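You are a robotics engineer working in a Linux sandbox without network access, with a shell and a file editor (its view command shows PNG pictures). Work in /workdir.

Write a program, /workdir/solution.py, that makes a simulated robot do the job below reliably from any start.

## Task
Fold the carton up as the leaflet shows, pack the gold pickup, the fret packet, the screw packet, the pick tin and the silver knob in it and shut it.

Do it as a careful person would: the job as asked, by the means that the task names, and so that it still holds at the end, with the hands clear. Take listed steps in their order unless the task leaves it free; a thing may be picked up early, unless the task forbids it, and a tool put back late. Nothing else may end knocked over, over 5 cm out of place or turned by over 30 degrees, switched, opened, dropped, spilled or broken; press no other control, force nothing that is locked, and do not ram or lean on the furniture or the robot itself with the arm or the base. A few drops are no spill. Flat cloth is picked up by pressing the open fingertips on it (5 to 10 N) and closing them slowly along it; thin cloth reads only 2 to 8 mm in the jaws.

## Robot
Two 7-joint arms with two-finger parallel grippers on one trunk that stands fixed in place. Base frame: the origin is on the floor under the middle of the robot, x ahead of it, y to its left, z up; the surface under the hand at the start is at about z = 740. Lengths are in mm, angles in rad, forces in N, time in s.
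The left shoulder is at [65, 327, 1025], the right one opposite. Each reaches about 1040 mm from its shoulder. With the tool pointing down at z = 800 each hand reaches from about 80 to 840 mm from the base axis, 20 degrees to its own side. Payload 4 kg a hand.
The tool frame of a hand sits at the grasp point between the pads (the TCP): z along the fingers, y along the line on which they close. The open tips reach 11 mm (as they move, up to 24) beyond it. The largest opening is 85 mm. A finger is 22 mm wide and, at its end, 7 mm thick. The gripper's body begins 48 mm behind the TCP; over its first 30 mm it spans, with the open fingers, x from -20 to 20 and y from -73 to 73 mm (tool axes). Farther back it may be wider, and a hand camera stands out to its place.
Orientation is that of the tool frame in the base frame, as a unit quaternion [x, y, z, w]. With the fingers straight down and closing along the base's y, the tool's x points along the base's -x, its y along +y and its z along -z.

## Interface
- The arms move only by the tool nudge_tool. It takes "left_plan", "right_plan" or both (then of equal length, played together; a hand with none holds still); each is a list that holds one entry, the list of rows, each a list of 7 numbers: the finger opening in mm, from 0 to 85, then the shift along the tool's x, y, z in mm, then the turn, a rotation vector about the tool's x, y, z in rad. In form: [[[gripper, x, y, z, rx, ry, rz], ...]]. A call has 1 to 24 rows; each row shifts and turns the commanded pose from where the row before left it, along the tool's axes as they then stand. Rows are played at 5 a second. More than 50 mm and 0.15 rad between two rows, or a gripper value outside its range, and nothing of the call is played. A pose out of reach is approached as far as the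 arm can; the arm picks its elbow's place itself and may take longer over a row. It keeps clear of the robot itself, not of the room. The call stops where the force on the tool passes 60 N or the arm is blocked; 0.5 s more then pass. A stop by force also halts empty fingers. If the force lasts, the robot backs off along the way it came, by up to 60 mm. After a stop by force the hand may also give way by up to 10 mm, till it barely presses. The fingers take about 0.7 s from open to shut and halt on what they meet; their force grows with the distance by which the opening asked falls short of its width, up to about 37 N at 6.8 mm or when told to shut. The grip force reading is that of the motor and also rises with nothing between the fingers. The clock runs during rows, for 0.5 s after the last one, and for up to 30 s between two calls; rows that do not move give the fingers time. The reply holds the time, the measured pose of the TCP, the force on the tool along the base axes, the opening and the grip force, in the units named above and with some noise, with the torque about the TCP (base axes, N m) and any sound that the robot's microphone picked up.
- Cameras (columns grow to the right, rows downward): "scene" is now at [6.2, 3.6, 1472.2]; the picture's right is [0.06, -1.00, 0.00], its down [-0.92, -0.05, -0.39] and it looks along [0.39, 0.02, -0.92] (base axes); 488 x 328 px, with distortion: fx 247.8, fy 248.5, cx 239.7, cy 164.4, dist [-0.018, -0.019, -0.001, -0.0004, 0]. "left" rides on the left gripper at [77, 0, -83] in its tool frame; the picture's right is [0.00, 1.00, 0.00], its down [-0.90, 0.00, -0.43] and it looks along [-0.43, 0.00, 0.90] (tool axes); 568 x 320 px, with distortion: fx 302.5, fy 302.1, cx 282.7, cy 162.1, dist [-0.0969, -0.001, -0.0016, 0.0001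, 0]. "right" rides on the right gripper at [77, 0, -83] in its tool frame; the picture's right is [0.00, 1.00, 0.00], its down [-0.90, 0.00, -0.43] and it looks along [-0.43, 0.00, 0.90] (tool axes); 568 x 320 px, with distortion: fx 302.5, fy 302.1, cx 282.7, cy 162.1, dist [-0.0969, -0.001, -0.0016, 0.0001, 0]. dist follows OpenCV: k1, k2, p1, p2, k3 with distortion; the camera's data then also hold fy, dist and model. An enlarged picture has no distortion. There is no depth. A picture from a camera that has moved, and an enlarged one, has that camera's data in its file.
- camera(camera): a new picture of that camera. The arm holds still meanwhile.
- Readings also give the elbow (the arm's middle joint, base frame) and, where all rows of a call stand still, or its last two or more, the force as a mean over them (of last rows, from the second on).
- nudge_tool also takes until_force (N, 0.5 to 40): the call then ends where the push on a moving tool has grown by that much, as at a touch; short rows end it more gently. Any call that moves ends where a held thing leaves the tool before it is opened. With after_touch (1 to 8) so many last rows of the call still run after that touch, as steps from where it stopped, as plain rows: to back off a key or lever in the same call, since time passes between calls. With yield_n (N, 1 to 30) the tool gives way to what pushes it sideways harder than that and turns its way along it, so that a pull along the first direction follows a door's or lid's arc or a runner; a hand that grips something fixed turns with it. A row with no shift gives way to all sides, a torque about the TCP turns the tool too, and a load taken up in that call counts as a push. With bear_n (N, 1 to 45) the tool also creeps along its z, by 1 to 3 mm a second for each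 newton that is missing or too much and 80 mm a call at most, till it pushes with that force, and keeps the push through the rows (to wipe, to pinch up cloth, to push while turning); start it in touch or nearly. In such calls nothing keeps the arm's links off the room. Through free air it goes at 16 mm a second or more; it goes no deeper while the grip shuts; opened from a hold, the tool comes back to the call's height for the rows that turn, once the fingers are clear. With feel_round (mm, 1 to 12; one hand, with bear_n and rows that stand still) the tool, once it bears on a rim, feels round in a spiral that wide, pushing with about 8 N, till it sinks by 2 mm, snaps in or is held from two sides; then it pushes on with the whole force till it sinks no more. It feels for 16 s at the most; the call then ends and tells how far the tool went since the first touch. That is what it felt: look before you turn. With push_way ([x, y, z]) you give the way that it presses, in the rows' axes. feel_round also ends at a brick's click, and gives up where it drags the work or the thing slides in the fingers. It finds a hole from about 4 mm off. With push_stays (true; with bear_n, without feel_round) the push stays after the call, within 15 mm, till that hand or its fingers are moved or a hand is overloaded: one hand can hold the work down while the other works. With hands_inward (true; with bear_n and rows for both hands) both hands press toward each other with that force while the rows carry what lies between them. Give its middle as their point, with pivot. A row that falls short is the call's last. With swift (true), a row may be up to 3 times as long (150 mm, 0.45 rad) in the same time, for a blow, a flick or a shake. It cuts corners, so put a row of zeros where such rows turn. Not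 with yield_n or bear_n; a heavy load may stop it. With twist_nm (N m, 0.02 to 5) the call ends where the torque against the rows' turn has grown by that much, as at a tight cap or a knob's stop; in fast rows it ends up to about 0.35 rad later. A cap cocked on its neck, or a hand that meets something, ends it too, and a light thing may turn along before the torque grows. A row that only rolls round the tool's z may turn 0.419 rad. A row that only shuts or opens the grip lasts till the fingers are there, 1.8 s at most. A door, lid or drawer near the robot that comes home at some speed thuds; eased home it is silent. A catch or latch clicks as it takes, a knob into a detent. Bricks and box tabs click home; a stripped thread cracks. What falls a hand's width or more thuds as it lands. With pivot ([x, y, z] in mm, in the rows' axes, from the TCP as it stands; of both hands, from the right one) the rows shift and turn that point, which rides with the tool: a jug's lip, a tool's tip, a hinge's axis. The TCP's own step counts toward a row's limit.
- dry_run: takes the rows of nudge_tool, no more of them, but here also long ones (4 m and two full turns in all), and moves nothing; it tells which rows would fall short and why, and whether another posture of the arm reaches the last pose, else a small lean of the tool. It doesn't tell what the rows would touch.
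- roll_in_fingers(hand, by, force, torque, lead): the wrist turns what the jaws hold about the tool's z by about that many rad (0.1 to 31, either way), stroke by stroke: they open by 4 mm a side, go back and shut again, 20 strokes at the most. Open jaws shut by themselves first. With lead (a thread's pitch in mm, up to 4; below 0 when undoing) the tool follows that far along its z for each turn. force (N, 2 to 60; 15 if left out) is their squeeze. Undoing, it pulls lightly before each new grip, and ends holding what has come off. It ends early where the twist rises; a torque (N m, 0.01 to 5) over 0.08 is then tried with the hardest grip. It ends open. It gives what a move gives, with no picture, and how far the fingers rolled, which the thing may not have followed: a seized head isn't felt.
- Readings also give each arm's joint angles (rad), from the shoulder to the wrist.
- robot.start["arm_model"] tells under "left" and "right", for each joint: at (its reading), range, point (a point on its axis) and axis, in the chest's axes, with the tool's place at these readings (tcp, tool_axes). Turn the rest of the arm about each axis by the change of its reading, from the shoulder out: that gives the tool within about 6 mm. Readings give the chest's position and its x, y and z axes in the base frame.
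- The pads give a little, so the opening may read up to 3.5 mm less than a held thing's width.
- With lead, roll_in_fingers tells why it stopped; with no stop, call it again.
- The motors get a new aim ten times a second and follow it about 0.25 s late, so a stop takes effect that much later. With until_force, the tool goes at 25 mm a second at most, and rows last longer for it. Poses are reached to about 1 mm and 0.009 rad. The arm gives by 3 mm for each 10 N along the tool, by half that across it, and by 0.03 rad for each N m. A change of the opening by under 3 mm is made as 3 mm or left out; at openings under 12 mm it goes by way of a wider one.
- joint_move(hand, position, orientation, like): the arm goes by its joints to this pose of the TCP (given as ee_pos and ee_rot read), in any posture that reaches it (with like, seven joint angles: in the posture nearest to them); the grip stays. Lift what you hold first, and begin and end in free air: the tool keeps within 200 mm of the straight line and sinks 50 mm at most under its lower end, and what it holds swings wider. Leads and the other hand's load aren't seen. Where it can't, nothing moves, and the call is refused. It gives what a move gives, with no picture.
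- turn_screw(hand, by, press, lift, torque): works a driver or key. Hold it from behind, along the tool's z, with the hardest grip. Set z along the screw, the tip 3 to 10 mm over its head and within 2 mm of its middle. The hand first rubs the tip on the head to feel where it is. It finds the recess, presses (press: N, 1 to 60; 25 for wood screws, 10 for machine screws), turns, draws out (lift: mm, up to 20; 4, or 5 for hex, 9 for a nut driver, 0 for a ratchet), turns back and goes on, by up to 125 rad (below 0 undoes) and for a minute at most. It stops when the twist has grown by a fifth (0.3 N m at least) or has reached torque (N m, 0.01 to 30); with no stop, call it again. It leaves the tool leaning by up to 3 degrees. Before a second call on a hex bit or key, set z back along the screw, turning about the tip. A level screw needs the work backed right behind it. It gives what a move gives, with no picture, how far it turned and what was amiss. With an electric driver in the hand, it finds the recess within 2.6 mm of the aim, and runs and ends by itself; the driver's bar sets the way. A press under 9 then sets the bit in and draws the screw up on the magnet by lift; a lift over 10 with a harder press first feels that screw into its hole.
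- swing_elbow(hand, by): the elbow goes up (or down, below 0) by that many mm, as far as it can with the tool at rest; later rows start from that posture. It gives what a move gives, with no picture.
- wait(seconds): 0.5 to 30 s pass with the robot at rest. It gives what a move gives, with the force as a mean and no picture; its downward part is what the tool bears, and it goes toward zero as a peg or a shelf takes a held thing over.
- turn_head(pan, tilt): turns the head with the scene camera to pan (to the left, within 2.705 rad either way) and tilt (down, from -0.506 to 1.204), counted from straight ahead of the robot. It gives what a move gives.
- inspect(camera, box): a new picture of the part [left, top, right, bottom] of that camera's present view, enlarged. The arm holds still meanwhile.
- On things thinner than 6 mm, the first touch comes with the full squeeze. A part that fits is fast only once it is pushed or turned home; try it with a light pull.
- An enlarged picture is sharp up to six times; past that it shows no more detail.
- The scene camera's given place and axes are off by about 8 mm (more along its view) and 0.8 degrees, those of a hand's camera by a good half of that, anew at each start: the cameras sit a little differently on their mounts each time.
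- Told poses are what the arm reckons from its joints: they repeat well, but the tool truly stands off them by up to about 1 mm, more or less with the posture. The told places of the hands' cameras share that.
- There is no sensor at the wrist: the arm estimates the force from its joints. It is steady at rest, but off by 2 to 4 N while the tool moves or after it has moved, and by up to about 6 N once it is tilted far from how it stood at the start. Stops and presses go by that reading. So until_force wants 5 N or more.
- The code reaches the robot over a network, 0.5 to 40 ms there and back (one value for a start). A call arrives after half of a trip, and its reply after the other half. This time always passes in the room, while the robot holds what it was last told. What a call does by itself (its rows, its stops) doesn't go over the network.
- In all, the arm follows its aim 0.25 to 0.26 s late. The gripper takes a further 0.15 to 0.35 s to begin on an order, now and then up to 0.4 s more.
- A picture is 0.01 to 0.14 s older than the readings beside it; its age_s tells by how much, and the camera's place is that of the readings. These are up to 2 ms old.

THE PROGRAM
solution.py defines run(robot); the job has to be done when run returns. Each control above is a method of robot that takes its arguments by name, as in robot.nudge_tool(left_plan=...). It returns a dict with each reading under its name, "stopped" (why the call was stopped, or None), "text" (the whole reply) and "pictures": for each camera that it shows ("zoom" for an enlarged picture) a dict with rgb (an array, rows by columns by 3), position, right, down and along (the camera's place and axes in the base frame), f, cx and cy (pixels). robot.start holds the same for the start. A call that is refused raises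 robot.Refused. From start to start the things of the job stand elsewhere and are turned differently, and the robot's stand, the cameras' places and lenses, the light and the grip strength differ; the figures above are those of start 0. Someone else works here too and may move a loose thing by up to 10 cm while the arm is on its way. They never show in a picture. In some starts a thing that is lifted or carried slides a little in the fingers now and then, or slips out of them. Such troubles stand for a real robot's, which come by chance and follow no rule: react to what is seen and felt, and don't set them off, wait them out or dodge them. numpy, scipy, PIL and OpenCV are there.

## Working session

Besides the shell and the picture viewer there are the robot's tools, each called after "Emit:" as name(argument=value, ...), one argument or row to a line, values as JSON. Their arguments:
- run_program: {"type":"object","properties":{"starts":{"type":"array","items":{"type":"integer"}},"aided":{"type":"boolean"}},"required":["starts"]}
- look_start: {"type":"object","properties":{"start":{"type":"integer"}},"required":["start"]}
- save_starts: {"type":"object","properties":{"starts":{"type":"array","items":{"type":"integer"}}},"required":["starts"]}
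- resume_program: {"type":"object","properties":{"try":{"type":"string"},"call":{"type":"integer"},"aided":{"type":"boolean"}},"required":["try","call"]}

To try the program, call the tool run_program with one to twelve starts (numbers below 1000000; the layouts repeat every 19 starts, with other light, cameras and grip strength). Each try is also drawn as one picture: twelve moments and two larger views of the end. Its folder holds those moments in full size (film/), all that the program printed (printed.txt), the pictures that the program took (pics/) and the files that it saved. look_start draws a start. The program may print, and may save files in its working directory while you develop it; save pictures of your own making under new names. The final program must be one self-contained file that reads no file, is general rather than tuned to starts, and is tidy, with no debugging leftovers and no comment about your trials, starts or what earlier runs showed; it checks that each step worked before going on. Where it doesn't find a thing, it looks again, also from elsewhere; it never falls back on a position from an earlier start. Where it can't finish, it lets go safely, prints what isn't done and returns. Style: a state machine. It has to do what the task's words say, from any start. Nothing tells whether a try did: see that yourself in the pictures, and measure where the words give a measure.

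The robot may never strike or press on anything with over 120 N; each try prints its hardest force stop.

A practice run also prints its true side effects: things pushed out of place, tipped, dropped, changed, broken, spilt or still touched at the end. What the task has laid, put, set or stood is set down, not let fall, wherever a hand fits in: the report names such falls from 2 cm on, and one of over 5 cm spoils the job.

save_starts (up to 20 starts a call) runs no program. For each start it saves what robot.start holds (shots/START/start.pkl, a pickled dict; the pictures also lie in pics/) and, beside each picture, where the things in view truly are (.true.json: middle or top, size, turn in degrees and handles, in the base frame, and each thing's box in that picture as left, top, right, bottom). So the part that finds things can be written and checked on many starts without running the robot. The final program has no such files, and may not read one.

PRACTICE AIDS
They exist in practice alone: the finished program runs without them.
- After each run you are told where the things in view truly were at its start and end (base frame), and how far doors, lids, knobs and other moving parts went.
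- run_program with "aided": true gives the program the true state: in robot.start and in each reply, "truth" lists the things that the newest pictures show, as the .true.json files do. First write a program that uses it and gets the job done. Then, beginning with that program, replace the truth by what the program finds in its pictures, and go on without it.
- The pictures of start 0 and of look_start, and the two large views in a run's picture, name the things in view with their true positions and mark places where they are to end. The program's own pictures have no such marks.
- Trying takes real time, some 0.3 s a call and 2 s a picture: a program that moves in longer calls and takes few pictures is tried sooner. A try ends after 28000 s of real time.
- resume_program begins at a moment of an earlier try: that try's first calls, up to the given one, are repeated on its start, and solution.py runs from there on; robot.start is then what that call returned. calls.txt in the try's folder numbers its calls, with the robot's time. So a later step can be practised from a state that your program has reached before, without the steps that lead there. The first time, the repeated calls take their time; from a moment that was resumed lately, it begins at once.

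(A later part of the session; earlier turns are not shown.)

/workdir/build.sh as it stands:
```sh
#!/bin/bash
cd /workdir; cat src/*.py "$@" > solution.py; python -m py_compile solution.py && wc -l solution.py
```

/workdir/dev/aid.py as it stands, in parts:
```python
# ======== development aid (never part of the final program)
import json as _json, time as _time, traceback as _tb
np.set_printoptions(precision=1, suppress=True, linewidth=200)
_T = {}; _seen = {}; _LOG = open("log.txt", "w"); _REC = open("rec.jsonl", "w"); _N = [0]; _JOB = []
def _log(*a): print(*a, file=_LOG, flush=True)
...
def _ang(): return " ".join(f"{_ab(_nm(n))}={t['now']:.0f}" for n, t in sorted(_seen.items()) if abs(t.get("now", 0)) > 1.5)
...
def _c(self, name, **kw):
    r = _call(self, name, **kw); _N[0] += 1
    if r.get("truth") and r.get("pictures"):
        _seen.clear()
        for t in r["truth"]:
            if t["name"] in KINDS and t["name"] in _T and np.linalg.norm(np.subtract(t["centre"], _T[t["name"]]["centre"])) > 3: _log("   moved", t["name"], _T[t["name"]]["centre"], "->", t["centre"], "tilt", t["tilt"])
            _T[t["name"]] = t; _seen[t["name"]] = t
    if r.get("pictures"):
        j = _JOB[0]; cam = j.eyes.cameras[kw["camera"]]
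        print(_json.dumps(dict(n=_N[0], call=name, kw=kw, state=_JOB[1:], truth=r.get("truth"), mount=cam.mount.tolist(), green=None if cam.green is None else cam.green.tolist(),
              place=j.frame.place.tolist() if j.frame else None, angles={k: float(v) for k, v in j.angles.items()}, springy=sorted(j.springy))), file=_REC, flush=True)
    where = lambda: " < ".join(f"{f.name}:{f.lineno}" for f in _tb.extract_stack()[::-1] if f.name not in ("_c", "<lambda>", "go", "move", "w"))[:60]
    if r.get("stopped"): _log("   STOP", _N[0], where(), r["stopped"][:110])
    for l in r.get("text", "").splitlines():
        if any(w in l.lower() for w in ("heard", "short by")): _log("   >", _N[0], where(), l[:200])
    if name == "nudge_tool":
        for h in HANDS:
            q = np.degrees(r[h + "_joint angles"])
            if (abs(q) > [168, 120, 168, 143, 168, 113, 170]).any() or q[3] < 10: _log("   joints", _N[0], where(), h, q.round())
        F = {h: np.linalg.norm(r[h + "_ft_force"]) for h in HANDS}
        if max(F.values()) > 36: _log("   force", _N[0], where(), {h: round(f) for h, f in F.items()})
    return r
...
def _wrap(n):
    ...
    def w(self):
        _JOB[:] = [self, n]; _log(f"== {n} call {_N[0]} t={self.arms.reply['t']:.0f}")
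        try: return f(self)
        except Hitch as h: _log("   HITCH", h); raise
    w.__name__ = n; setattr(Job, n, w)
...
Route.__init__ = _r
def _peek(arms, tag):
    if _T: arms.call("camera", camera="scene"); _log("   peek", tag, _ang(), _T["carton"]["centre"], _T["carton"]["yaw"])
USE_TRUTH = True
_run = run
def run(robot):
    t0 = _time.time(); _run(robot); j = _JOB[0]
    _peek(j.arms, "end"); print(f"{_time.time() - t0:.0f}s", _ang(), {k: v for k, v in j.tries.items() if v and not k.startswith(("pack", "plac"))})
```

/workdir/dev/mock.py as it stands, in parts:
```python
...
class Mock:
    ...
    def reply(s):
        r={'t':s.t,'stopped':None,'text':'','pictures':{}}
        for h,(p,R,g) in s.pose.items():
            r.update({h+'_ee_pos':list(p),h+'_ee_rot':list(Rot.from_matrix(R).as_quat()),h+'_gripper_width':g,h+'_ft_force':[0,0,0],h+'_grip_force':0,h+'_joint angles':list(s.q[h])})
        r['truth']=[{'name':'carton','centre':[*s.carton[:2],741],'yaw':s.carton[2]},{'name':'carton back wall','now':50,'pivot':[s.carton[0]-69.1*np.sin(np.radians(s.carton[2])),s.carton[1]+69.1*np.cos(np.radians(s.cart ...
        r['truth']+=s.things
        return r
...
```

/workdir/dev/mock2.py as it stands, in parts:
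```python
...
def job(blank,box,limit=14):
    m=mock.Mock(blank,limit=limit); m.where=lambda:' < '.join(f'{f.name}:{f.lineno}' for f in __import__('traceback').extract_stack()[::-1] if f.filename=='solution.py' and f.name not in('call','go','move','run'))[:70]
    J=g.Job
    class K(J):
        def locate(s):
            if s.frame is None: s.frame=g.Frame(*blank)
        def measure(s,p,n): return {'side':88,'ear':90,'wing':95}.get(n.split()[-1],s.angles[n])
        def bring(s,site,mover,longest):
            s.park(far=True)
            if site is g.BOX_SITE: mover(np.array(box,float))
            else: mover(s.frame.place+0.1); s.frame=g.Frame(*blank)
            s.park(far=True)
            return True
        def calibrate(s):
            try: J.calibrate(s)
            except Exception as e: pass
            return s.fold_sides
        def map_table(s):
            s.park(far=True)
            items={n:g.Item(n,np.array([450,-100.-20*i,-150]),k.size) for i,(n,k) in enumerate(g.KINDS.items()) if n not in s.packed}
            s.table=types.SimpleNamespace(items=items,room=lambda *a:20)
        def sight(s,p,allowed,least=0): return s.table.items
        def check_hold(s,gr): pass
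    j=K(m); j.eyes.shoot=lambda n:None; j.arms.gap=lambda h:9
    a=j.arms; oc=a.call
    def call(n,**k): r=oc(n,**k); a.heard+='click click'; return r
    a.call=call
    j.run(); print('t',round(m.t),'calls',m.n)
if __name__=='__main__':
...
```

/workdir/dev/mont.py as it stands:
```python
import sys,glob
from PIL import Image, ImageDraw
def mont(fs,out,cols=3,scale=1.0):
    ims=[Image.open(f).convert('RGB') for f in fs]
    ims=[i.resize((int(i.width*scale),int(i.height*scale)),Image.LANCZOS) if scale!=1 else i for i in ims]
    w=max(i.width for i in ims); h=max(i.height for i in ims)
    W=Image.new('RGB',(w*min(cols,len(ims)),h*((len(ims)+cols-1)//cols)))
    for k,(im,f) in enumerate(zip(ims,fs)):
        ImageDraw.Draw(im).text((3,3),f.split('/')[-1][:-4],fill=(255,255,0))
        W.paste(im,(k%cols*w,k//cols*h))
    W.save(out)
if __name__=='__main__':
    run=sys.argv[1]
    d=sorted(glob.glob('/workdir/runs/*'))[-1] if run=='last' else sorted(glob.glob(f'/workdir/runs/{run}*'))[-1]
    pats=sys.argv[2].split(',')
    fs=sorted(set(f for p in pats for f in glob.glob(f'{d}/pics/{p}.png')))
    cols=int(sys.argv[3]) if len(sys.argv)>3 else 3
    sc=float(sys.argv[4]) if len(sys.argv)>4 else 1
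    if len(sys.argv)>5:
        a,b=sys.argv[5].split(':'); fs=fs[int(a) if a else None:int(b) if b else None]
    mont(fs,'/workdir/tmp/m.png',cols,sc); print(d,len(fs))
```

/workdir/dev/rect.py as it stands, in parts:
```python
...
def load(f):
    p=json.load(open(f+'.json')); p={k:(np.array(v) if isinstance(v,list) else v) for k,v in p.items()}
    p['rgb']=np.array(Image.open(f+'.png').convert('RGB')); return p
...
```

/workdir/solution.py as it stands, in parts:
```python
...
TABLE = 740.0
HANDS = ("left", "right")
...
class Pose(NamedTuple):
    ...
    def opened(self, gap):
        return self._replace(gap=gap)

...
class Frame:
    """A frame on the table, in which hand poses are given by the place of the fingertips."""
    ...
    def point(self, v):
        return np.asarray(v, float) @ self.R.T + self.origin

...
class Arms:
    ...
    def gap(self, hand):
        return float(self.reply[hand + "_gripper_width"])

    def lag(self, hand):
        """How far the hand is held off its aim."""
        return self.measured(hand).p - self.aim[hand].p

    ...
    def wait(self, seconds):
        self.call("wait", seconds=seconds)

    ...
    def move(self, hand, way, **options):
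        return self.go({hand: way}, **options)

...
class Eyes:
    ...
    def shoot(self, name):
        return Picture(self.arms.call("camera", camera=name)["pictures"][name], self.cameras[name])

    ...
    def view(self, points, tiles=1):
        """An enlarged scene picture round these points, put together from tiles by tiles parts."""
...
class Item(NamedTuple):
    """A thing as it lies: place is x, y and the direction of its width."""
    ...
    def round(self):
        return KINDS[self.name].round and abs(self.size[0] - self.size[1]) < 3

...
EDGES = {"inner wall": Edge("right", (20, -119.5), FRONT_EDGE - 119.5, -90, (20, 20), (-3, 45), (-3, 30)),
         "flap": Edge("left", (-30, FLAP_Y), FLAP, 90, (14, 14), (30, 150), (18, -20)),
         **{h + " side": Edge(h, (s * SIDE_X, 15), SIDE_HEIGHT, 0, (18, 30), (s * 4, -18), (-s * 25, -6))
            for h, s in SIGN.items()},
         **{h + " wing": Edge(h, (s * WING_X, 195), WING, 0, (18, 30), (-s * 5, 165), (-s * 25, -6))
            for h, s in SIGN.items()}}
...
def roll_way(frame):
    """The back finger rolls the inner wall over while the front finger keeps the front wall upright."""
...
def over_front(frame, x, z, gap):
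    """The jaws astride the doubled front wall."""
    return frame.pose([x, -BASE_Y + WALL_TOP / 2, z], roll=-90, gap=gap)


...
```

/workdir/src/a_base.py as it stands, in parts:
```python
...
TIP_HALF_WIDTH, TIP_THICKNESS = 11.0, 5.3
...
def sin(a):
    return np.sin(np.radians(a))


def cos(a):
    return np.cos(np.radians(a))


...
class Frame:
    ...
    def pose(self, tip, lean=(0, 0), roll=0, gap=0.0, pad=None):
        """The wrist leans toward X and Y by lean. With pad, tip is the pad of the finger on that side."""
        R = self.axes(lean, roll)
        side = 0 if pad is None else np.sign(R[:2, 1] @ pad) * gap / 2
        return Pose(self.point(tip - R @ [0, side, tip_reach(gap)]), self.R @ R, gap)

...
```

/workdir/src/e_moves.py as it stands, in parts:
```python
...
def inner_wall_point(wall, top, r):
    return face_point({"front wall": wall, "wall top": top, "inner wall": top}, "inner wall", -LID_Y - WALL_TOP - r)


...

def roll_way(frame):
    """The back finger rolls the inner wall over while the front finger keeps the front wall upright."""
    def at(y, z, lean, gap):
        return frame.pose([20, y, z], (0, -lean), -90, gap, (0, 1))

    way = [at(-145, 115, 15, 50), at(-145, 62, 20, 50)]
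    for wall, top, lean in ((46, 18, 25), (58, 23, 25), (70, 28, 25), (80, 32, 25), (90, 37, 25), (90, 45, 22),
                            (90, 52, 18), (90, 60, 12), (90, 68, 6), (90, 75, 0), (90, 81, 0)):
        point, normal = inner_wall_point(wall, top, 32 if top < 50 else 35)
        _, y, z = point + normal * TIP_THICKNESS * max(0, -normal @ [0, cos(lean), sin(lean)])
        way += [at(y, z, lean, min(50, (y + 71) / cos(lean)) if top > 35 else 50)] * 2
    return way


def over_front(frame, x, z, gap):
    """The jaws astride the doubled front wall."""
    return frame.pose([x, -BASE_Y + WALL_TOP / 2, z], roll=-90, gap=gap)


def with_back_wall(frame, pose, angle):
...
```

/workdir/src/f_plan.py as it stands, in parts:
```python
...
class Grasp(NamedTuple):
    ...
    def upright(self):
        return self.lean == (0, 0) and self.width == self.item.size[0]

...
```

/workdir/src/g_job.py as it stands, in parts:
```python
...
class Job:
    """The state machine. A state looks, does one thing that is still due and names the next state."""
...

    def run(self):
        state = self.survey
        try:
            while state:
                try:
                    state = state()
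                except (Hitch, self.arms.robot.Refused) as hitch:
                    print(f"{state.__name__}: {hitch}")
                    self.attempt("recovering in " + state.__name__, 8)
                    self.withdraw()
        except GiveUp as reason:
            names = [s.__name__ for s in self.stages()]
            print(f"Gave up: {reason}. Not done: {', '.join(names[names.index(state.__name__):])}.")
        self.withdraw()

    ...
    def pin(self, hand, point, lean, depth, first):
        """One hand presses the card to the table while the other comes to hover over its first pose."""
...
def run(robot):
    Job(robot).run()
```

```bash
cd /workdir; python - <<'EOF'
p='dev/aid.py'; s=open(p).read()
s=s.replace('''        try: return f(self)
''','''        _pickle.dump((_N[0], n, dict(place=self.frame.place if self.frame else None, goal=self.goal, angles=self.angles, springy=self.springy, packed={k: tuple(v) for k, v in self.packed.items()},
                     cams={k: (c.mount, c.green) for k, c in self.eyes.cameras.items()}, gaps={h: p.gap for h, p in self.arms.aim.items()})), _ST); _ST.flush()
        try: return f(self)
''')
s=s.replace("import json as _json,","import pickle as _pickle, json as _json,").replace('_N = [0];','_N = [0]; _ST = open("states.pkl", "wb");')
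s=s.replace('''for f in _tb.extract_stack()[::-1] if f.name not in ("_c", "<lambda>", "go", "move", "w"))[:60]''','''for f in _tb.extract_stack()[::-1] if f.name not in ("_c", "<lambda>", "go", "move", "w", "run", "<module>") and "solution" in f.filename)[:60]''')
s=s.replace('''def _peek(arms, tag):
    if _T: arms.call("camera", camera="scene"); _log("   peek", tag, _ang(), _T["carton"]["centre"], _T["carton"]["yaw"])
''','''def _peek(arms, tag, box=None):
    if not _T: return
    j = _JOB[0]
    if box is None: arms.call("camera", camera="scene")
    else: j.eyes.view(j.frame.point(np.array(box[:3]) + box[3] * np.array([[1, 1, 0], [-1, -1, 0], [1, -1, 0], [-1, 1, 0]])))
    L = lambda h: f"{h[0]}: F{j.frame.R.T @ arms.reply[h + '_ft_force']} lag{j.frame.R.T @ arms.lag(h)} g{arms.gap(h):.0f}"
    _log("   peek", _N[0], tag, _ang(), _T["carton"]["centre"], _T["carton"]["yaw"], *(L(h) for h in HANDS if arms.aim[h].p[2] < TABLE + 120))
RESUME = None
def _restore(robot):
    n, name, s = RESUME; _N[0] = n
    if "left_ee_pos" not in robot.start: robot.start = robot.wait(seconds=0.5); _N[0] += 1
    j = Job(robot); _JOB[:] = [j, name]; j.frame = Frame(*s["place"]); j.goal = s["goal"]; j.angles = s["angles"]; j.springy = set(s["springy"]); j.packed = {k: Item(*v) for k, v in s["packed"].items()}
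    for k, (m, g) in s["cams"].items(): j.eyes.cameras[k].mount = np.array(m); j.eyes.cameras[k].green = None if g is None else np.array(g, np.float32)
    for h, g in s["gaps"].items(): j.arms.aim[h] = j.arms.aim[h].opened(g)
    j.eyes.whole = j.eyes.shoot("scene")
    return j, getattr(j, name)
STOP_AT = ()
def _main(j, state): j.run(state)
''')
s=s.replace('''    t0 = _time.time(); _run(robot); j = _JOB[0]
''','''    t0 = _time.time()
    try: _main(*_restore(robot)) if RESUME else _run(robot)
    except StopIteration: pass
    j = _JOB[0]
''')
s=s.replace('''        _pickle.dump(''','''        _pickle.dump(''').replace('''        try: return f(self)
''','''        if n in STOP_AT: raise StopIteration
        try: return f(self)
''')
open(p,'w').write(s)
p='src/g_job.py'; s=open(p).read()
s=s.replace('''    def run(self):
        state = self.survey
        try:''','''    def run(self, state):
        try:''').replace('''    Job(robot).run()''','''    job = Job(robot)
    job.run(job.survey)''')
open(p,'w').write(s)
EOF
sed -i 's/j.run(); print/j.run(j.survey); print/' dev/mock2.py
cat > dev/res.py <<'EOF'
"""res.py <run dir> <call> [extra dev files] -> solution.py resuming at that state"""
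import sys,pickle,json,os,subprocess,numpy as np
d,n=sys.argv[1],int(sys.argv[2]); S=None
if os.path.exists(d+'/states.pkl'):
    f=open(d+'/states.pkl','rb')
    while True:
        try: r=pickle.load(f)
        except EOFError: break
        if r[0]==n: S=r
else:
    R=[json.loads(l) for l in open(d+'/rec.jsonl')]; cams={}
    for r in R:
        if r['n']<=n+3: cams[r['kw']['camera']]=(r['mount'],r['green'])
    cams['right']=(next((r['mount'] for r in R if r['kw']['camera']=='right' and any(r['mount'])),[0]*6),cams['right'][1])
    r=[r for r in R if r['n']<=n][-1]; name=[l.split()[1] for l in open(d+'/log.txt') if f' call {n} ' in l][-1]
    S=(n,name,dict(place=r['place'],goal=None,angles=r['angles'],springy=r['springy'],packed={},cams=cams,gaps={}))
np.set_printoptions(precision=6)
open('/workdir/tmp/resume.py','w').write('from numpy import array, float32\nRESUME = '+repr(S)+'\n')
subprocess.run(['/workdir/build.sh','dev/aid.py','tmp/resume.py',*sys.argv[3:]]); print(S[1],{k:round(v) for k,v in S[2]['angles'].items()})
EOF
cat > dev/x1.py <<'EOF'
def _main(j, state):
    frame, arms, edge = j.frame, j.arms, EDGES["inner wall"]; B = (0, -70, 40, 70)
    way = roll_way(frame)
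    j.pin("left", edge.pin, edge.pin_lean, 14, way[0]); _peek(arms, "pin", B)
    arms.move("right", way[:2]); _peek(arms, "down", B)
    for a, b in ((2, 6), (6, 12), (12, 16), (16, 20), (20, 24)):
        arms.move("right", way[a:b], step=12); _peek(arms, f"roll{b}", B)
    arms.move("right", [over_front(frame, 20, 14, arms.aim["right"].gap)] * 2 + [over_front(frame, 20, 14, 5)] * 5); _peek(arms, "pinch", B)
    arms.move("right", [over_front(frame, 20, 14, 30)] * 4 + [over_front(frame, 20, 80, 30)]); _peek(arms, "free", B)
EOF
python dev/res.py runs/038_start14 99 dev/x1.py; cat dev/e13.py | head -20; sed -n 20,37p dev/paths.py
```

```text
1657 solution.py
lock_front {'left side': 82, 'right side': 81, 'left back ear': 95, 'right back ear': 97, 'left front ear': 77, 'right front ear': 80, 'front wall': 45, 'wall top': 20, 'inner wall': 10}
def run(robot):
    g = Rig(robot); C = Frame(457.3, 182, -87.8)
    e = -167.3; X = 0
    at = lambda y, z, lean=6, gg=40: C.pose([X, y, z], lean=(0, -lean), roll=-90, g=gg, pad=(0, -1))
    pin(g, C, "left", (-3, 45), (-3, 30), at(e - 6, 30), depth=16)
    short = lambda: " ".join(w for w in g.angles().split() if w[:2] in ("FW", "WT", "IW") or w[0] in "[" or w[-1] == "]")
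    print(C.R.T @ g.force("left"), short()); C = g.carton()
    for X, pause, press in ((25, 1, 8), (5, 0, 8), (25, 0, 8), (55, 0, 5), (55, 1, 5), (5, 0, 11)):
        r = 98.2 - press; d = -3 if X > 40 else 0
        pre = [at(e - 6 + d, 30), at(e - 6 + d, 5), at(e - 6 + d, -1.5), at(e - 6 + d, -1.5), at(e - 1 + d, -1.5), at(e + 2 + d, -1.5)] + [at(e + press, -1.5)] * 3
        if pause:
            g.do("right", pre); pre = []
            print("pre", C.R.T @ g.force("right"), C.R.T @ g.err("right"), short())
        g.do("right", pre + [at(-69.1 - r * cos(a), r * sin(a)) for a in (3.5, 8, 14, 21)])
        print("  up", X, pause, press, C.R.T @ g.force("right"), C.R.T @ g.err("right"), short())
        g.do("right", [at(e - 15, 35), at(e - 15, 70), at(e + 10, 70), at(e + 10, 0), at(e + 10, 0), at(e + 10, 30)], step=25)
        C = g.carton()
        d = np.array([-sx * sin(a), sy * cos(a)]); n = np.array([sx * cos(a), sy * sin(a)])
        c = np.array([sx * 101.5, sy * 65.8]) + r * d + n * (1.4 + 12 * abs(n[0]) + 11 * abs(n[1]))
        out.append(C.pose([*c, z], lean=(0, sy * np.interp(a, [0, 90], [0, 10]))))
    return out
def inner_wall(wall, top, r):
    """(y, z) of a point on the outer face of the inner wall, and that face's normal, at these crease angles"""
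    d = lambda a: np.array([-cos(a), sin(a)])
    n = d(wall + 2 * top - 90)
    return np.array([-69.1, 1.4]) + 47 * d(wall) + 6.9 * d(wall + top) + r * d(wall + 2 * top) + 1.4 * n, n
def front_flick(C, X, roll, press=11):
    at = lambda y, z, lean=6: C.pose([X, y, z], lean=(0, -lean), roll=roll, g=40, pad=(0, -1))
    e = -167.3; r = 98.2 - press
    pre = [at(e - 6, 30), at(e - 6, 5), at(e - 6, -1.5), at(e - 6, -1.5), at(e - 1, -1.5), at(e + 2, -1.5)] + [at(e + press, -1.5)] * 2
    return pre, [at(-69.1 - (r - d) * cos(a), (r + 3 - d) * sin(a)) for a, d in ((10, 0), (26, 2), (43, 5), (60, 8))]
def front_lift(C, X, roll):
    at = lambda y, z, lean: C.pose([X, y, z], lean=(0, -lean), roll=roll, g=40, pad=(0, -1))
    way = [at(-135, 100, 15), at(-180, 70, 20), at(-180, 4, 20), at(-156, 4, 20)]
    return way + [at(*inner_wall(a, b, q)[0], l) for a, b, q, l in ((10, 5, 32, 20), (20, 10, 32, 20), (30, 14, 32, 20), (42, 19, 32, 20), (54, 23, 32, 22), (66, 28, 32, 26), (78, 33, 32, 30), (90, 38, 32, 30), (90, 45, 32, 30))]
```

Emit:
resume_program(
  try="038_start14",
  call=99,
  aided=true,
)

```text
start 14: the program ran to its end; ended at 231 s after 20 calls; force stops 0; side effects: spares is still touched; picture: runs/039_start14/film.png
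truly, at the start (base frame, mm): carton middle [511.0, 166.0, 741.0], turned -82.0 degrees; gold pickup middle [638.0, -194.0, 751.0], turned -97.0 degrees; carton inside top [512.0, 167.0, 743.0], turned -82.0 degrees; fret packet middle [576.0, -67.0, 749.0], turned 77.0 degrees; screw packet middle [324.0, -63.0, 750.0], turned -50.0 degrees; pick tin middle [418.0, -87.0, 748.0], turned 30.0 degrees; silver knob middle [441.0, -157.0, 750.0], turned 164.0 degrees; carton left side middle [492.0, 290.0, 741.0], turned to 0.0 degrees (shut 90.0, open 0.0); carton front wall middle [419.0, 153.0, 741.0], turned to -0.0 degrees (shut 90.0, open 0.0); carton back wall middle [602.0, 180.0, 741.0], turned to -0.0 degrees (shut 90.0, open 0.0); carton wall top middle [392.0, 149.0, 741.0], turned to -0.0 degrees (shut 90.0, open 0.0); carton left front ear middle [399.0, 276.0, 741.0], turned to -0.0 degrees (shut 90.0, open 0.0); carton left back ear middle [584.0, 303.0, 741.0], turned to 0.0 degrees (shut 90.0, open 0.0); carton inner wall middle [366.0, 145.0, 741.0], turned to 0.0 degrees (shut 90.0, open 0.0); carton right side middle [529.0, 43.0, 741.0], turned to 0.0 degrees (shut 90.0, open 0.0); carton lid middle [689.0, 193.0, 741.0], turned to -0.0 degrees (shut 90.0, open 0.0)
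truly, at the end (base frame, mm): carton middle [465.0, 175.0, 741.0], turned -88.0 degrees; gold pickup middle [638.0, -194.0, 751.0], turned -97.0 degrees; carton inside top [467.0, 175.0, 743.0], turned -88.0 degrees; fret packet middle [576.0, -67.0, 749.0], turned 77.0 degrees; screw packet middle [324.0, -63.0, 750.0], turned -50.0 degrees; pick tin middle [418.0, -87.0, 748.0], turned 30.0 degrees; silver knob middle [441.0, -157.0, 750.0], turned 164.0 degrees; carton back wall middle [558.0, 178.0, 742.0], turned to 0.3 degrees (shut 90.0, open 0.0); carton inner wall middle [386.0, 172.0, 800.0], turned to 35.4 degrees (shut 90.0, open 0.0); carton wall top middle [368.0, 171.0, 782.0], turned to 52.7 degrees (shut 90.0, open 0.0); carton left back ear middle [526.0, 253.0, 766.0], turned to 95.2 degrees (shut 90.0, open 0.0); carton right back ear middle [531.0, 100.0, 766.0], turned to 96.5 degrees (shut 90.0, open 0.0); carton front wall middle [382.0, 172.0, 760.0], turned to 51.2 degrees (shut 90.0, open 0.0); carton right front ear middle [399.0, 98.0, 767.0], turned to 84.4 degrees (shut 90.0, open 0.0); carton left side middle [462.0, 277.0, 765.0], turned to 86.8 degrees (shut 90.0, open 0.0); carton right side middle [469.0, 72.0, 765.0], turned to 86.4 degrees (shut 90.0, open 0.0)
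truly, parts that move: carton left side turns from 90 (shut) to 0 (open) degrees: 0 at the start, 0 to 146 on the way, 86.8 at the end; carton front wall turns from 90 (shut) to 0 (open) degrees: -0 at the start, -0.1 to 94.3 on the way, 51.2 at the end; carton back wall turns from 90 (shut) to 0 (open) degrees: -0 at the start, -0 to 0.3 on the way, 0.3 at the end; carton wall top turns from 90 (shut) to 0 (open) degrees: -0 at the start, -0 to 97.5 on the way, 52.7 at the end; carton left front ear turns from 90 (shut) to 0 (open) degrees: -0 at the start, -27.5 to 151.6 on the way, 89.5 at the end; carton left back ear turns from 90 (shut) to 0 (open) degrees: 0 at the start, -27.5 to 162.3 on the way, 95.2 at the end; carton inner wall turns from 90 (shut) to 0 (open) degrees: 0 at the start, -1.4 to 67.3 on the way, 35.4 at the end; carton right side turns from 90 (shut) to 0 (open) degrees: 0 at the start, 0 to 145.1 on the way, 86.4 at the end
38s FW=51 IW=35 LBE=95 LS=87 RBE=96 RFE=84 RS=86 WT=53 {}
```

```bash
cd /workdir; cut -c1-210 runs/039_start14/log.txt; python dev/mont.py 039 '*zoom*' 3 1
```

```text
   peek 102 pin FW=51 IW=4 LBE=95 LS=79 RBE=96 RS=79 WT=28 [465.0, 175.0, 741.0] -88.0 l: F[-3.8 -5.8 23.6] lag[ 1.  -0.8 12.2] g0
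   peek 104 down FW=51 IW=4 LBE=95 LS=79 RBE=96 RFE=80 RS=79 WT=28 [465.0, 175.0, 741.0] -88.0 l: F[-3.6 -5.6 23.8] lag[ 1.  -0.7 12.2] g0 r: F[-0.4 -0.1 -0.1] lag[-0.6  0.9  0.1] g50
   peek 106 roll6 FW=64 IW=4 LBE=95 LS=78 RBE=96 RFE=83 RS=79 WT=28 [465.0, 175.0, 741.0] -88.0 l: F[-3.6 -5.4 23.5] lag[ 1.1 -0.5 12.2] g0 r: F[ 0.4 -1.1 -0.3] lag[0.2 0.8 0.4] g50
   peek 108 roll12 FW=92 IW=16 LBE=95 LFE=98 LS=80 RBE=96 RFE=98 WT=44 [465.0, 175.0, 741.0] -88.0 l: F[-3.4 -4.8 23.2] lag[ 1.2 -0.4 12.2] g0 r: F[ 1.  -5.   5.4] lag[-0.3  0.8  2.9] g41
   peek 110 roll16 FW=91 IW=37 LBE=95 LFE=98 RBE=96 RFE=98 RS=83 WT=54 [465.0, 175.0, 741.0] -88.0 l: F[-3.5 -4.9 23.2] lag[ 1.2 -0.3 12.2] g0 r: F[ 1.7 -1.1  8.3] lag[-0.3  2.8  5.4] g46
   peek 112 roll20 FW=91 IW=43 LBE=95 LFE=93 RBE=96 RFE=93 RS=89 WT=85 [465.0, 175.0, 741.0] -88.0 l: F[-3.3 -4.7 23.2] lag[ 1.3 -0.3 12.2] g0 r: F[0.7 0.3 4.9] lag[-0.5  2.8  3.8] g32
   peek 114 roll24 FW=89 IW=61 LBE=95 LFE=90 RBE=96 RFE=90 RS=90 WT=98 [465.0, 175.0, 741.0] -88.0 l: F[-3.4 -4.8 23.1] lag[ 1.3 -0.3 12.2] g0 r: F[ 1.4 -0.6  7.1] lag[-0.5  2.2  4.3] g20
   peek 116 pinch FW=89 IW=67 LBE=95 LFE=90 RBE=96 RFE=90 RS=90 WT=93 [465.0, 175.0, 741.0] -88.0 l: F[-3.3 -4.6 23.2] lag[ 1.3 -0.3 12.2] g0 r: F[ 0.9  5.2 10.7] lag[-0.5  6.5  6.5] g19
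   peek 118 free FW=51 IW=35 LBE=95 LS=87 RBE=96 RFE=84 RS=86 WT=53 [465.0, 175.0, 741.0] -88.0 l: F[-3.  -4.8 23.3] lag[ 1.4 -0.1 12.3] g0 r: F[-0.4  0.1 -1.7] lag[0.4 0.7 0.2] g30
   peek 119 end FW=51 IW=35 LBE=95 LS=87 RBE=96 RFE=84 RS=86 WT=53 [465.0, 175.0, 741.0] -88.0 l: F[-3.  -4.8 23.3] lag[ 1.4 -0.1 12.3] g0 r: F[-0.4  0.1 -1.7] lag[0.4 0.7 0.2] g30
/workdir/runs/039_start14 10
```

View /workdir/tmp/m.png

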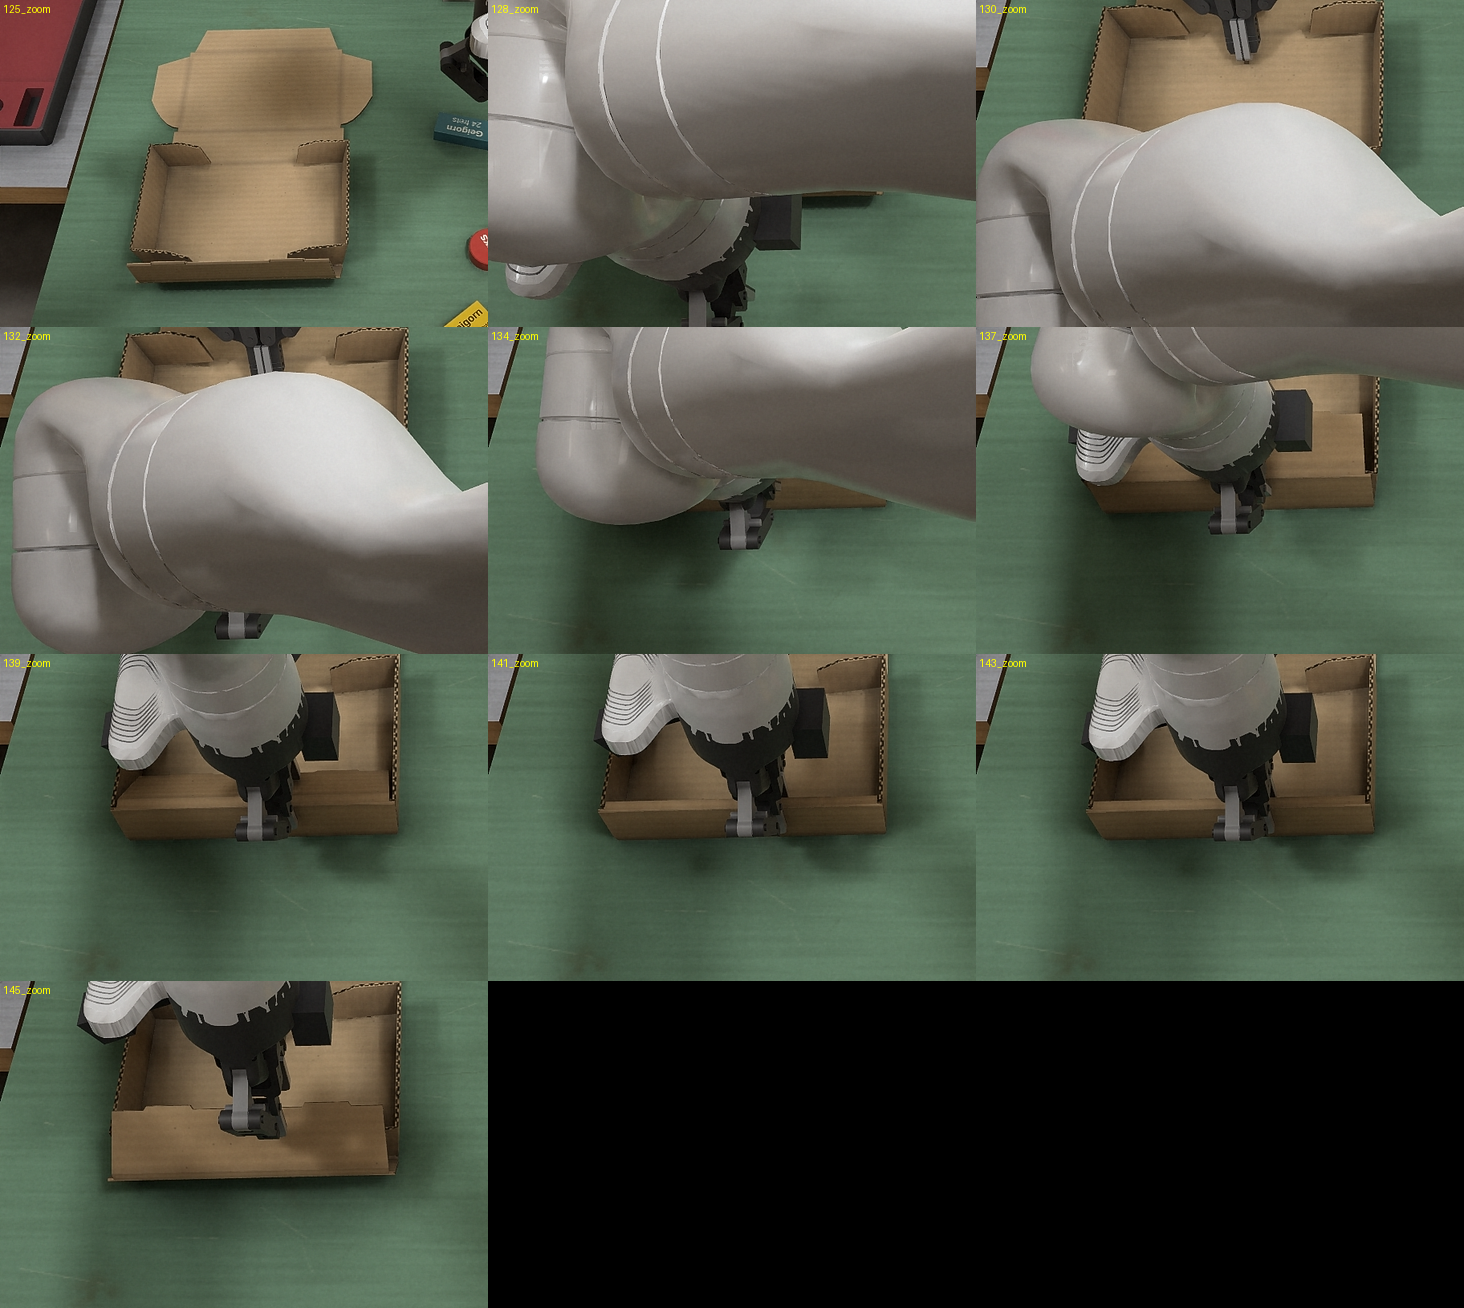

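```bash
cd /workdir; grep -l click runs/*/printed.txt; for r in $(grep -l "^roll\|pinch" runs/*/printed.txt); do echo $r; grep "roll\|pinch\|free\|click\|press" $r | cut -c1-220 | head -16; done; cat dev/e14.py
```

```text
runs/026_start14/printed.txt
runs/032_start14/printed.txt
runs/020_start14/printed.txt
free IW=2 LBE=67 LS=82 RBE=77 RS=81 WT=7 | [459.0, 181.0, 741.0] -87.0 tilt 0 t=118 n=9
roll 7 [-0.4 -0.7 -0.3] [-0.4 -0.2 -0.8] 50.1 IW=2 LBE=67 LFE=72 LS=82 RBE=77 RFE=80 WT=7 | [459.0, 181.0, 741.0] -87.0 tilt 0 t=124 n=11
roll 10 [-0.6 -1.4  0.9] [ 0.5 -0.9 -0.6] 44.0 IW=2 LBE=67 LFE=72 RBE=77 RFE=80 RS=81 WT=7 | [459.0, 181.0, 741.0] -87.0 tilt 0 t=126 n=15
roll 12 [0.6 0.6 0.2] [ 0.7 -1.1 -1.3] 40.0 IW=2 LBE=67 LFE=72 RBE=77 RFE=80 RS=81 WT=7 | [459.0, 181.0, 741.0] -87.0 tilt 0 t=127 n=19
roll 15 [0.8 0.9 0.4] [-0.5 -0.9 -0.7] 20.4 IW=2 LBE=67 LFE=72 RBE=77 RFE=80 RS=81 WT=7 | [459.0, 181.0, 741.0] -87.0 tilt 0 t=129 n=23
pinch [ 0.3  1.4 -0.3] 5.3 IW=2 LBE=67 LFE=72 RBE=77 RFE=80 RS=81 WT=7 | [459.0, 181.0, 741.0] -87.0 tilt 0 t=132 n=27
free LBE=67 LS=82 RBE=77 RFE=80 RS=81 WT=7 | [459.0, 181.0, 741.0] -87.0 tilt 0 t=134 n=29
runs/025_start14/printed.txt
free FW=47 IW=6 LBE=67 LS=77 RBE=77 RS=79 WT=22 | [459.0, 181.0, 741.0] -88.0 tilt 0 t=122 n=15
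roll 6 [-2.8 -3.   1. ] [-0.2 -0.1  0.5] 50.1 FW=90 IW=10 LBE=67 LFE=96 LS=76 RBE=77 RFE=94 WT=33 | [459.0, 181.0, 741.0] -88.0 tilt 0 t=126 n=17
roll 8 [ 1.5 -1.9  9. ] [ 1.9 -0.2  5.8] 40.9 FW=93 IW=21 LBE=67 LFE=109 RBE=77 RFE=109 RS=80 WT=51 | [459.0, 181.0, 741.0] -88.0 tilt 0 t=128 n=21
roll 10 [ 4.6 -5.5 19. ] [-1.4  0.1 12.9] 34.4 FW=91 IW=61 LBE=67 LFE=106 RBE=77 RFE=106 RS=86 WT=42 | [459.0, 181.0, 741.0] -88.0 tilt 0 t=130 n=25
roll 13 [ 1.2 -0.6  1.3] [-0.  -0.6  0.6] 19.9 FW=89 IW=80 LBE=67 LFE=90 RBE=77 RFE=90 RS=89 WT=82 | [459.0, 181.0, 741.0] -88.0 tilt 0 t=132 n=29
pinch [ 2.  -0.5  6. ] 9.2 FW=90 IW=110 LBE=67 LFE=90 RBE=77 RFE=90 RS=89 WT=70 | [459.0, 181.0, 741.0] -88.0 tilt 0 t=135 n=33
free FW=90 IW=108 LBE=67 LS=88 RBE=77 RFE=90 RS=89 WT=71 | [459.0, 181.0, 741.0] -88.0 tilt 0 t=137 n=35
runs/027_start14/printed.txt
pinch BW=10 FW=90 IW=100 LS=88 L=27 RBE=77 RLW=97 RS=89 WT=79 | [384.0, 182.0, 742.0] -88.0 tilt 0 t=216 n=4
free FW=90 IW=100 LBE=67 LS=88 L=5 RBE=77 RS=89 WT=79 | [384.0, 182.0, 741.0] -88.0 tilt 0 t=218 n=6
free FW=90 IW=100 LLW=90 L=22 LF=96 RBE=77 RS=89 WT=79 | [382.0, 183.0, 741.0] -88.0 tilt 0 t=228 n=13
press [-0.  -0.3 -0.5] FW=90 IW=100 LBE=67 LLW=90 LS=89 L=22 RBE=76 RLW=97 RS=89 WT=79 | [382.0, 182.0, 741.0] -88.0 tilt 0 t=242 n=30
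runs/028_start14/printed.txt
pinch BW=10 FW=90 LLW=90 L=38 LF=103 RBE=77 RLW=97 RS=89 WT=79 | [384.0, 182.0, 741.0] -88.0 tilt 0 t=216 n=4
free FW=90 LBE=67 LLW=90 L=12 LF=102 RBE=77 RS=89 WT=79 | [384.0, 182.0, 741.0] -88.0 tilt 0 t=221 n=6
free FW=90 LLW=90 LS=89 L=12 LF=102 RBE=77 RS=89 WT=79 | [384.0, 182.0, 741.0] -88.0 tilt 0 t=232 n=13
runs/029_start14/printed.txt
pinch BW=10 FW=90 LLW=90 L=30 LF=92 RBE=77 RLW=97 RS=89 WT=79 | [382.0, 183.0, 741.0] -88.0 tilt 0 t=216 n=4
free FW=90 LBE=67 LLW=90 LS=89 L=6 RBE=77 RS=89 WT=79 | [382.0, 183.0, 741.0] -88.0 tilt 0 t=218 n=6
free FW=90 LLW=88 L=43 LF=95 RBE=76 RLW=97 RS=89 WT=79 | [369.0, 189.0, 741.0] -81.0 tilt 0 t=230 n=18
runs/030_start14/printed.txt
free FW=90 LBE=97 LLW=90 LS=89 RBE=77 RS=89 WT=79 | [384.0, 182.0, 741.0] -88.0 tilt 0 t=223 n=7
free FW=90 LBE=96 LS=89 L=-1 RBE=64 RLW=97 RS=92 WT=78 | [401.0, 156.0, 741.0] -87.0 tilt 0 t=234 n=13
pinch [-7.9  9.3 -4.4] BW=10 FW=90 LBE=96 LLW=89 L=38 LF=103 RBE=65 RS=88 WT=78 | [396.0, 159.0, 753.0] -84.0 tilt 9 t=241 n=17
free FW=90 LBE=96 LLW=90 LS=89 L=10 RBE=65 RS=88 WT=78 | [398.0, 159.0, 741.0] -85.0 tilt 0 t=244 n=19
free FW=90 LLW=90 LS=89 L=15 LF=103 RBE=65 RS=88 WT=78 | [398.0, 159.0, 741.0] -85.0 tilt 0 t=255 n=31
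runs/031_start14/printed.txt
free FW=90 LBE=97 LLW=90 LS=89 RBE=77 RS=89 WT=79 | [383.0, 182.0, 741.0] -88.0 tilt 0 t=223 n=7
free FW=90 LBE=97 LS=89 RBE=97 RLW=97 RS=89 WT=79 | [383.0, 181.0, 741.0] -88.0 tilt 0 t=237 n=13
pinch [-2.5  2.9 -4.8] BW=54 FW=90 LBE=97 LLW=90 L=2 LF=103 RBE=97 RS=89 WT=79 | [383.0, 182.0, 742.0] -88.0 tilt 0 t=247 n=17
free BW=14 FW=90 LBE=97 LLW=90 LS=89 L=-2 RBE=97 RS=89 WT=79 | [383.0, 182.0, 741.0] -88.0 tilt 0 t=250 n=19
free BW=34 FW=90 LBE=97 LLW=90 L=9 LF=103 RBE=97 RS=89 WT=79 | [383.0, 183.0, 741.0] -88.0 tilt 0 t=261 n=31
press [ 1.2  0.2 -0.7] BW=90 FW=90 LLW=89 LS=89 L=91 LF=103 RLW=96 RS=89 WT=79 | [382.0, 184.0, 741.0] -86.0 tilt 0 t=274 n=48
runs/034_start14/printed.txt
pinch [  0.5   0.1 -10.9] BW=63 FW=90 IW=100 LBE=95 LLW=90 RBE=96 RS=89 WT=80 | [411.0, 184.0, 742.0] -89.0 tilt 0 t=240 n=4
free BW=20 FW=90 IW=100 LBE=95 LLW=90 LS=89 RBE=96 RS=89 WT=80 | [412.0, 184.0, 741.0] -89.0 tilt 0 t=245 n=7
press [ 0.1  0.8 -0.4] BW=50 FW=90 IW=100 LBE=89 LS=89 L=47 LF=37 RBE=90 RLW=98 RS=91 WT=79 | [404.0, 198.0, 741.0] -81.0 tilt 0 t=346 n=65
runs/035_start14/printed.txt
pinch [-2.8  2.2 -3.5] BW=59 FW=90 IW=100 LBE=95 LLW=90 L=3 LF=47 RBE=96 WT=80 | [411.0, 183.0, 742.0] -89.0 tilt 0 t=242 n=5
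free BW=18 FW=90 IW=100 LBE=95 LFE=90 LLW=90 LS=89 RBE=96 WT=80 | [411.0, 183.0, 741.0] -89.0 tilt 0 t=247 n=8
press [ 4.  -3.4  9.4] BW=87 FW=90 IW=100 LBE=89 LFE=90 LLW=90 LS=89 L=90 LF=19 RBE=89 RLW=97 RS=89 WT=79 | [430.0, 194.0, 741.0] -82.0 tilt 0 t=348 n=66
def run(robot):
    g = Rig(robot); C = Frame(459, 181, -87.8)
    p, R = g.meas("left")
    g.go(left=[(p + [0, 0, 10], R, 0), (p + [0, 0, 90], R, 0)]); g.sync("left")
    g.go(left=[C.pose([-200, 50, 200])])
    P = lambda z, gg=0, y=-64, F=C: F.pose([0, y, z], roll=-90, g=gg)
    g.do("right", [P(80), P(60), P(60)])
    for z in (46, 42, 38):
        r = g.do("right", [P(z)] * 2); print(z, g.force("right"), g.angles())
    print([l for l in r["text"].splitlines() if ":" not in l[:25]])
    D = Frame(380, 180, -90)
    g.do("right", [P(70), P(70, 40), P(70, 40), P(25, 40, -65.6), P(25, 5, -65.6), P(25, 5, -65.6), P(25, 5, -65.6), P(25, 5, -65.6)])
    g.do("right", [P(25, 5, -65.6, D)], step=15); g.do("right", [P(25, 40, -65.6, D)] * 3 + [P(90, 40, -65.6, D)])
    C = g.carton(); print(g.angles())
    crease(g, C, "left", (-45, 244.3), (0, 1), 39.2, 178, 8, (30, 150), (18, -20), roll=90, leans=(14, 22), extra=2)
    C = g.carton()
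    crease(g, C, "left", (-97.2, 195), (-1, 0), 39.1, 178, 0, (5, 165), (25, -6), extra=2)
    C = g.carton()
    crease(g, C, "right", (97.2, 195), (1, 0), 39.1, 165, 5, (-5, 165), (-25, -6))
    g.go(**{h: [lifted(g.now(h), 80), C.pose([SIGN[h] * 220, 100, 170])] for h in HANDS})
    print(g.angles()); g.zoom(C.P(0, 80, 20), 70)
```

```bash
cd /workdir; python - <<'EOF'
p='src/e_moves.py'; s=open(p).read()
a=s.index('def roll_way'); b=s.index('def over_front')
s=s[:a]+'''def roll_way(frame):
    """The back finger rolls the inner wall over while the front finger keeps the front wall upright.

    It slides toward the crease as it goes: friction then lifts the tabs, which would else jam on the base.
    """
    def at(y, z, lean, gap):
        return frame.pose([20, y, z], (0, -lean), -90, gap, (0, 1))

    way = [at(-145, 115, 15, 50), at(-145, 64, 20, 50)]
    for wall, top, lean, r in ((46, 18, 25, 34), (58, 23, 25, 35), (70, 28, 25, 36), (80, 32, 25, 36), (90, 37, 25, 36),
                               (90, 45, 22, 36), (90, 52, 18, 35), (90, 60, 12, 32), (90, 68, 6, 28), (90, 75, 0, 24),
                               (90, 81, 0, 21)):
        point, normal = inner_wall_point(wall, top, r)
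        _, y, z = point + normal * TIP_THICKNESS * max(0, -normal @ [0, cos(lean), sin(lean)])
        way += [at(y, z, lean, min(50, (y + 71) / cos(lean)) if top > 35 else 50)] * 2
    return way


'''+s[b:]
open(p,'w').write(s)
EOF
cat > dev/x1.py <<'EOF'
def _main(j, state):
    frame, arms, edge = j.frame, j.arms, EDGES["inner wall"]; B = (0, -70, 40, 70)
    way = roll_way(frame)
    j.pin("left", edge.pin, edge.pin_lean, 14, way[0])
    arms.move("right", way[:2])
    for a, b in ((2, 12), (12, 16), (16, 18), (18, 20), (20, 22), (22, 24)):
        arms.move("right", way[a:b], step=12); _peek(arms, f"roll{b}", B)
    arms.move("right", [over_front(frame, 20, 28, 5)] * 5); _peek(arms, "pinch", B)
    arms.move("right", [over_front(frame, 20, 28, 30)] * 4 + [over_front(frame, 20, 80, 30)]); _peek(arms, "free", B)
    for x in (0,):
        arms.move("right", [frame.pose([x, -64, z], roll=-90) for z in (80, 80, 60, 60, 46, 40, 38, 80)]); _peek(arms, "press", B)
EOF
python dev/res.py runs/038_start14 99 dev/x1.py
```

```text
1663 solution.py
lock_front {'left side': 82, 'right side': 81, 'left back ear': 95, 'right back ear': 97, 'left front ear': 77, 'right front ear': 80, 'front wall': 45, 'wall top': 20, 'inner wall': 10}
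```

Emit:
resume_program(
  try="038_start14",
  call=99,
  aided=true,
)

```text
start 14: the program ran to its end; ended at 234 s after 22 calls; force stops 0; side effects: spares is still touched; picture: runs/040_start14/film.png
truly, at the start (base frame, mm): carton middle [511.0, 166.0, 741.0], turned -82.0 degrees; gold pickup middle [638.0, -194.0, 751.0], turned -97.0 degrees; carton inside top [512.0, 167.0, 743.0], turned -82.0 degrees; fret packet middle [576.0, -67.0, 749.0], turned 77.0 degrees; screw packet middle [324.0, -63.0, 750.0], turned -50.0 degrees; pick tin middle [418.0, -87.0, 748.0], turned 30.0 degrees; silver knob middle [441.0, -157.0, 750.0], turned 164.0 degrees; carton left side middle [492.0, 290.0, 741.0], turned to 0.0 degrees (shut 90.0, open 0.0); carton front wall middle [419.0, 153.0, 741.0], turned to -0.0 degrees (shut 90.0, open 0.0); carton back wall middle [602.0, 180.0, 741.0], turned to -0.0 degrees (shut 90.0, open 0.0); carton wall top middle [392.0, 149.0, 741.0], turned to -0.0 degrees (shut 90.0, open 0.0); carton left front ear middle [399.0, 276.0, 741.0], turned to -0.0 degrees (shut 90.0, open 0.0); carton left back ear middle [584.0, 303.0, 741.0], turned to 0.0 degrees (shut 90.0, open 0.0); carton inner wall middle [366.0, 145.0, 741.0], turned to 0.0 degrees (shut 90.0, open 0.0); carton right side middle [529.0, 43.0, 741.0], turned to 0.0 degrees (shut 90.0, open 0.0); carton lid middle [689.0, 193.0, 741.0], turned to -0.0 degrees (shut 90.0, open 0.0)
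truly, at the end (base frame, mm): carton middle [466.0, 175.0, 741.0], turned -88.0 degrees; gold pickup middle [638.0, -194.0, 751.0], turned -97.0 degrees; carton inside top [468.0, 175.0, 743.0], turned -88.0 degrees; fret packet middle [576.0, -67.0, 749.0], turned 77.0 degrees; screw packet middle [324.0, -63.0, 750.0], turned -50.0 degrees; pick tin middle [418.0, -87.0, 748.0], turned 30.0 degrees; silver knob middle [441.0, -157.0, 750.0], turned 164.0 degrees; carton inner wall middle [385.0, 172.0, 800.0], turned to 39.5 degrees (shut 90.0, open 0.0); carton back wall middle [559.0, 178.0, 741.0], turned to 0.2 degrees (shut 90.0, open 0.0); carton wall top middle [368.0, 171.0, 782.0], turned to 47.3 degrees (shut 90.0, open 0.0); carton left back ear middle [527.0, 253.0, 766.0], turned to 95.2 degrees (shut 90.0, open 0.0); carton right back ear middle [531.0, 100.0, 767.0], turned to 96.5 degrees (shut 90.0, open 0.0); carton front wall middle [382.0, 172.0, 760.0], turned to 51.0 degrees (shut 90.0, open 0.0); carton left front ear middle [395.0, 246.0, 767.0], turned to 84.6 degrees (shut 90.0, open 0.0); carton right front ear middle [400.0, 98.0, 767.0], turned to 84.3 degrees (shut 90.0, open 0.0); carton left side middle [462.0, 278.0, 765.0], turned to 86.6 degrees (shut 90.0, open 0.0)
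truly, parts that move: carton left side turns from 90 (shut) to 0 (open) degrees: 0 at the start, 0 to 86.7 on the way, 86.6 at the end; carton front wall turns from 90 (shut) to 0 (open) degrees: -0 at the start, -0 to 91.7 on the way, 51 at the end; carton back wall turns from 90 (shut) to 0 (open) degrees: -0 at the start, -0 to 0.3 on the way, 0.2 at the end; carton wall top turns from 90 (shut) to 0 (open) degrees: -0 at the start, -0 to 87.9 on the way, 47.3 at the end; carton left front ear turns from 90 (shut) to 0 (open) degrees: -0 at the start, -0 to 98.3 on the way, 84.6 at the end; carton left back ear turns from 90 (shut) to 0 (open) degrees: 0 at the start, 0 to 95.3 on the way, 95.2 at the end; carton inner wall turns from 90 (shut) to 0 (open) degrees: 0 at the start, 0 to 77.1 on the way, 39.5 at the end; carton right side turns from 90 (shut) to 0 (open) degrees: 0 at the start, 0 to 89 on the way, 86.3 at the end
46s FW=51 IW=40 LBE=95 LFE=85 LS=87 RBE=96 RFE=84 WT=47 {}
```

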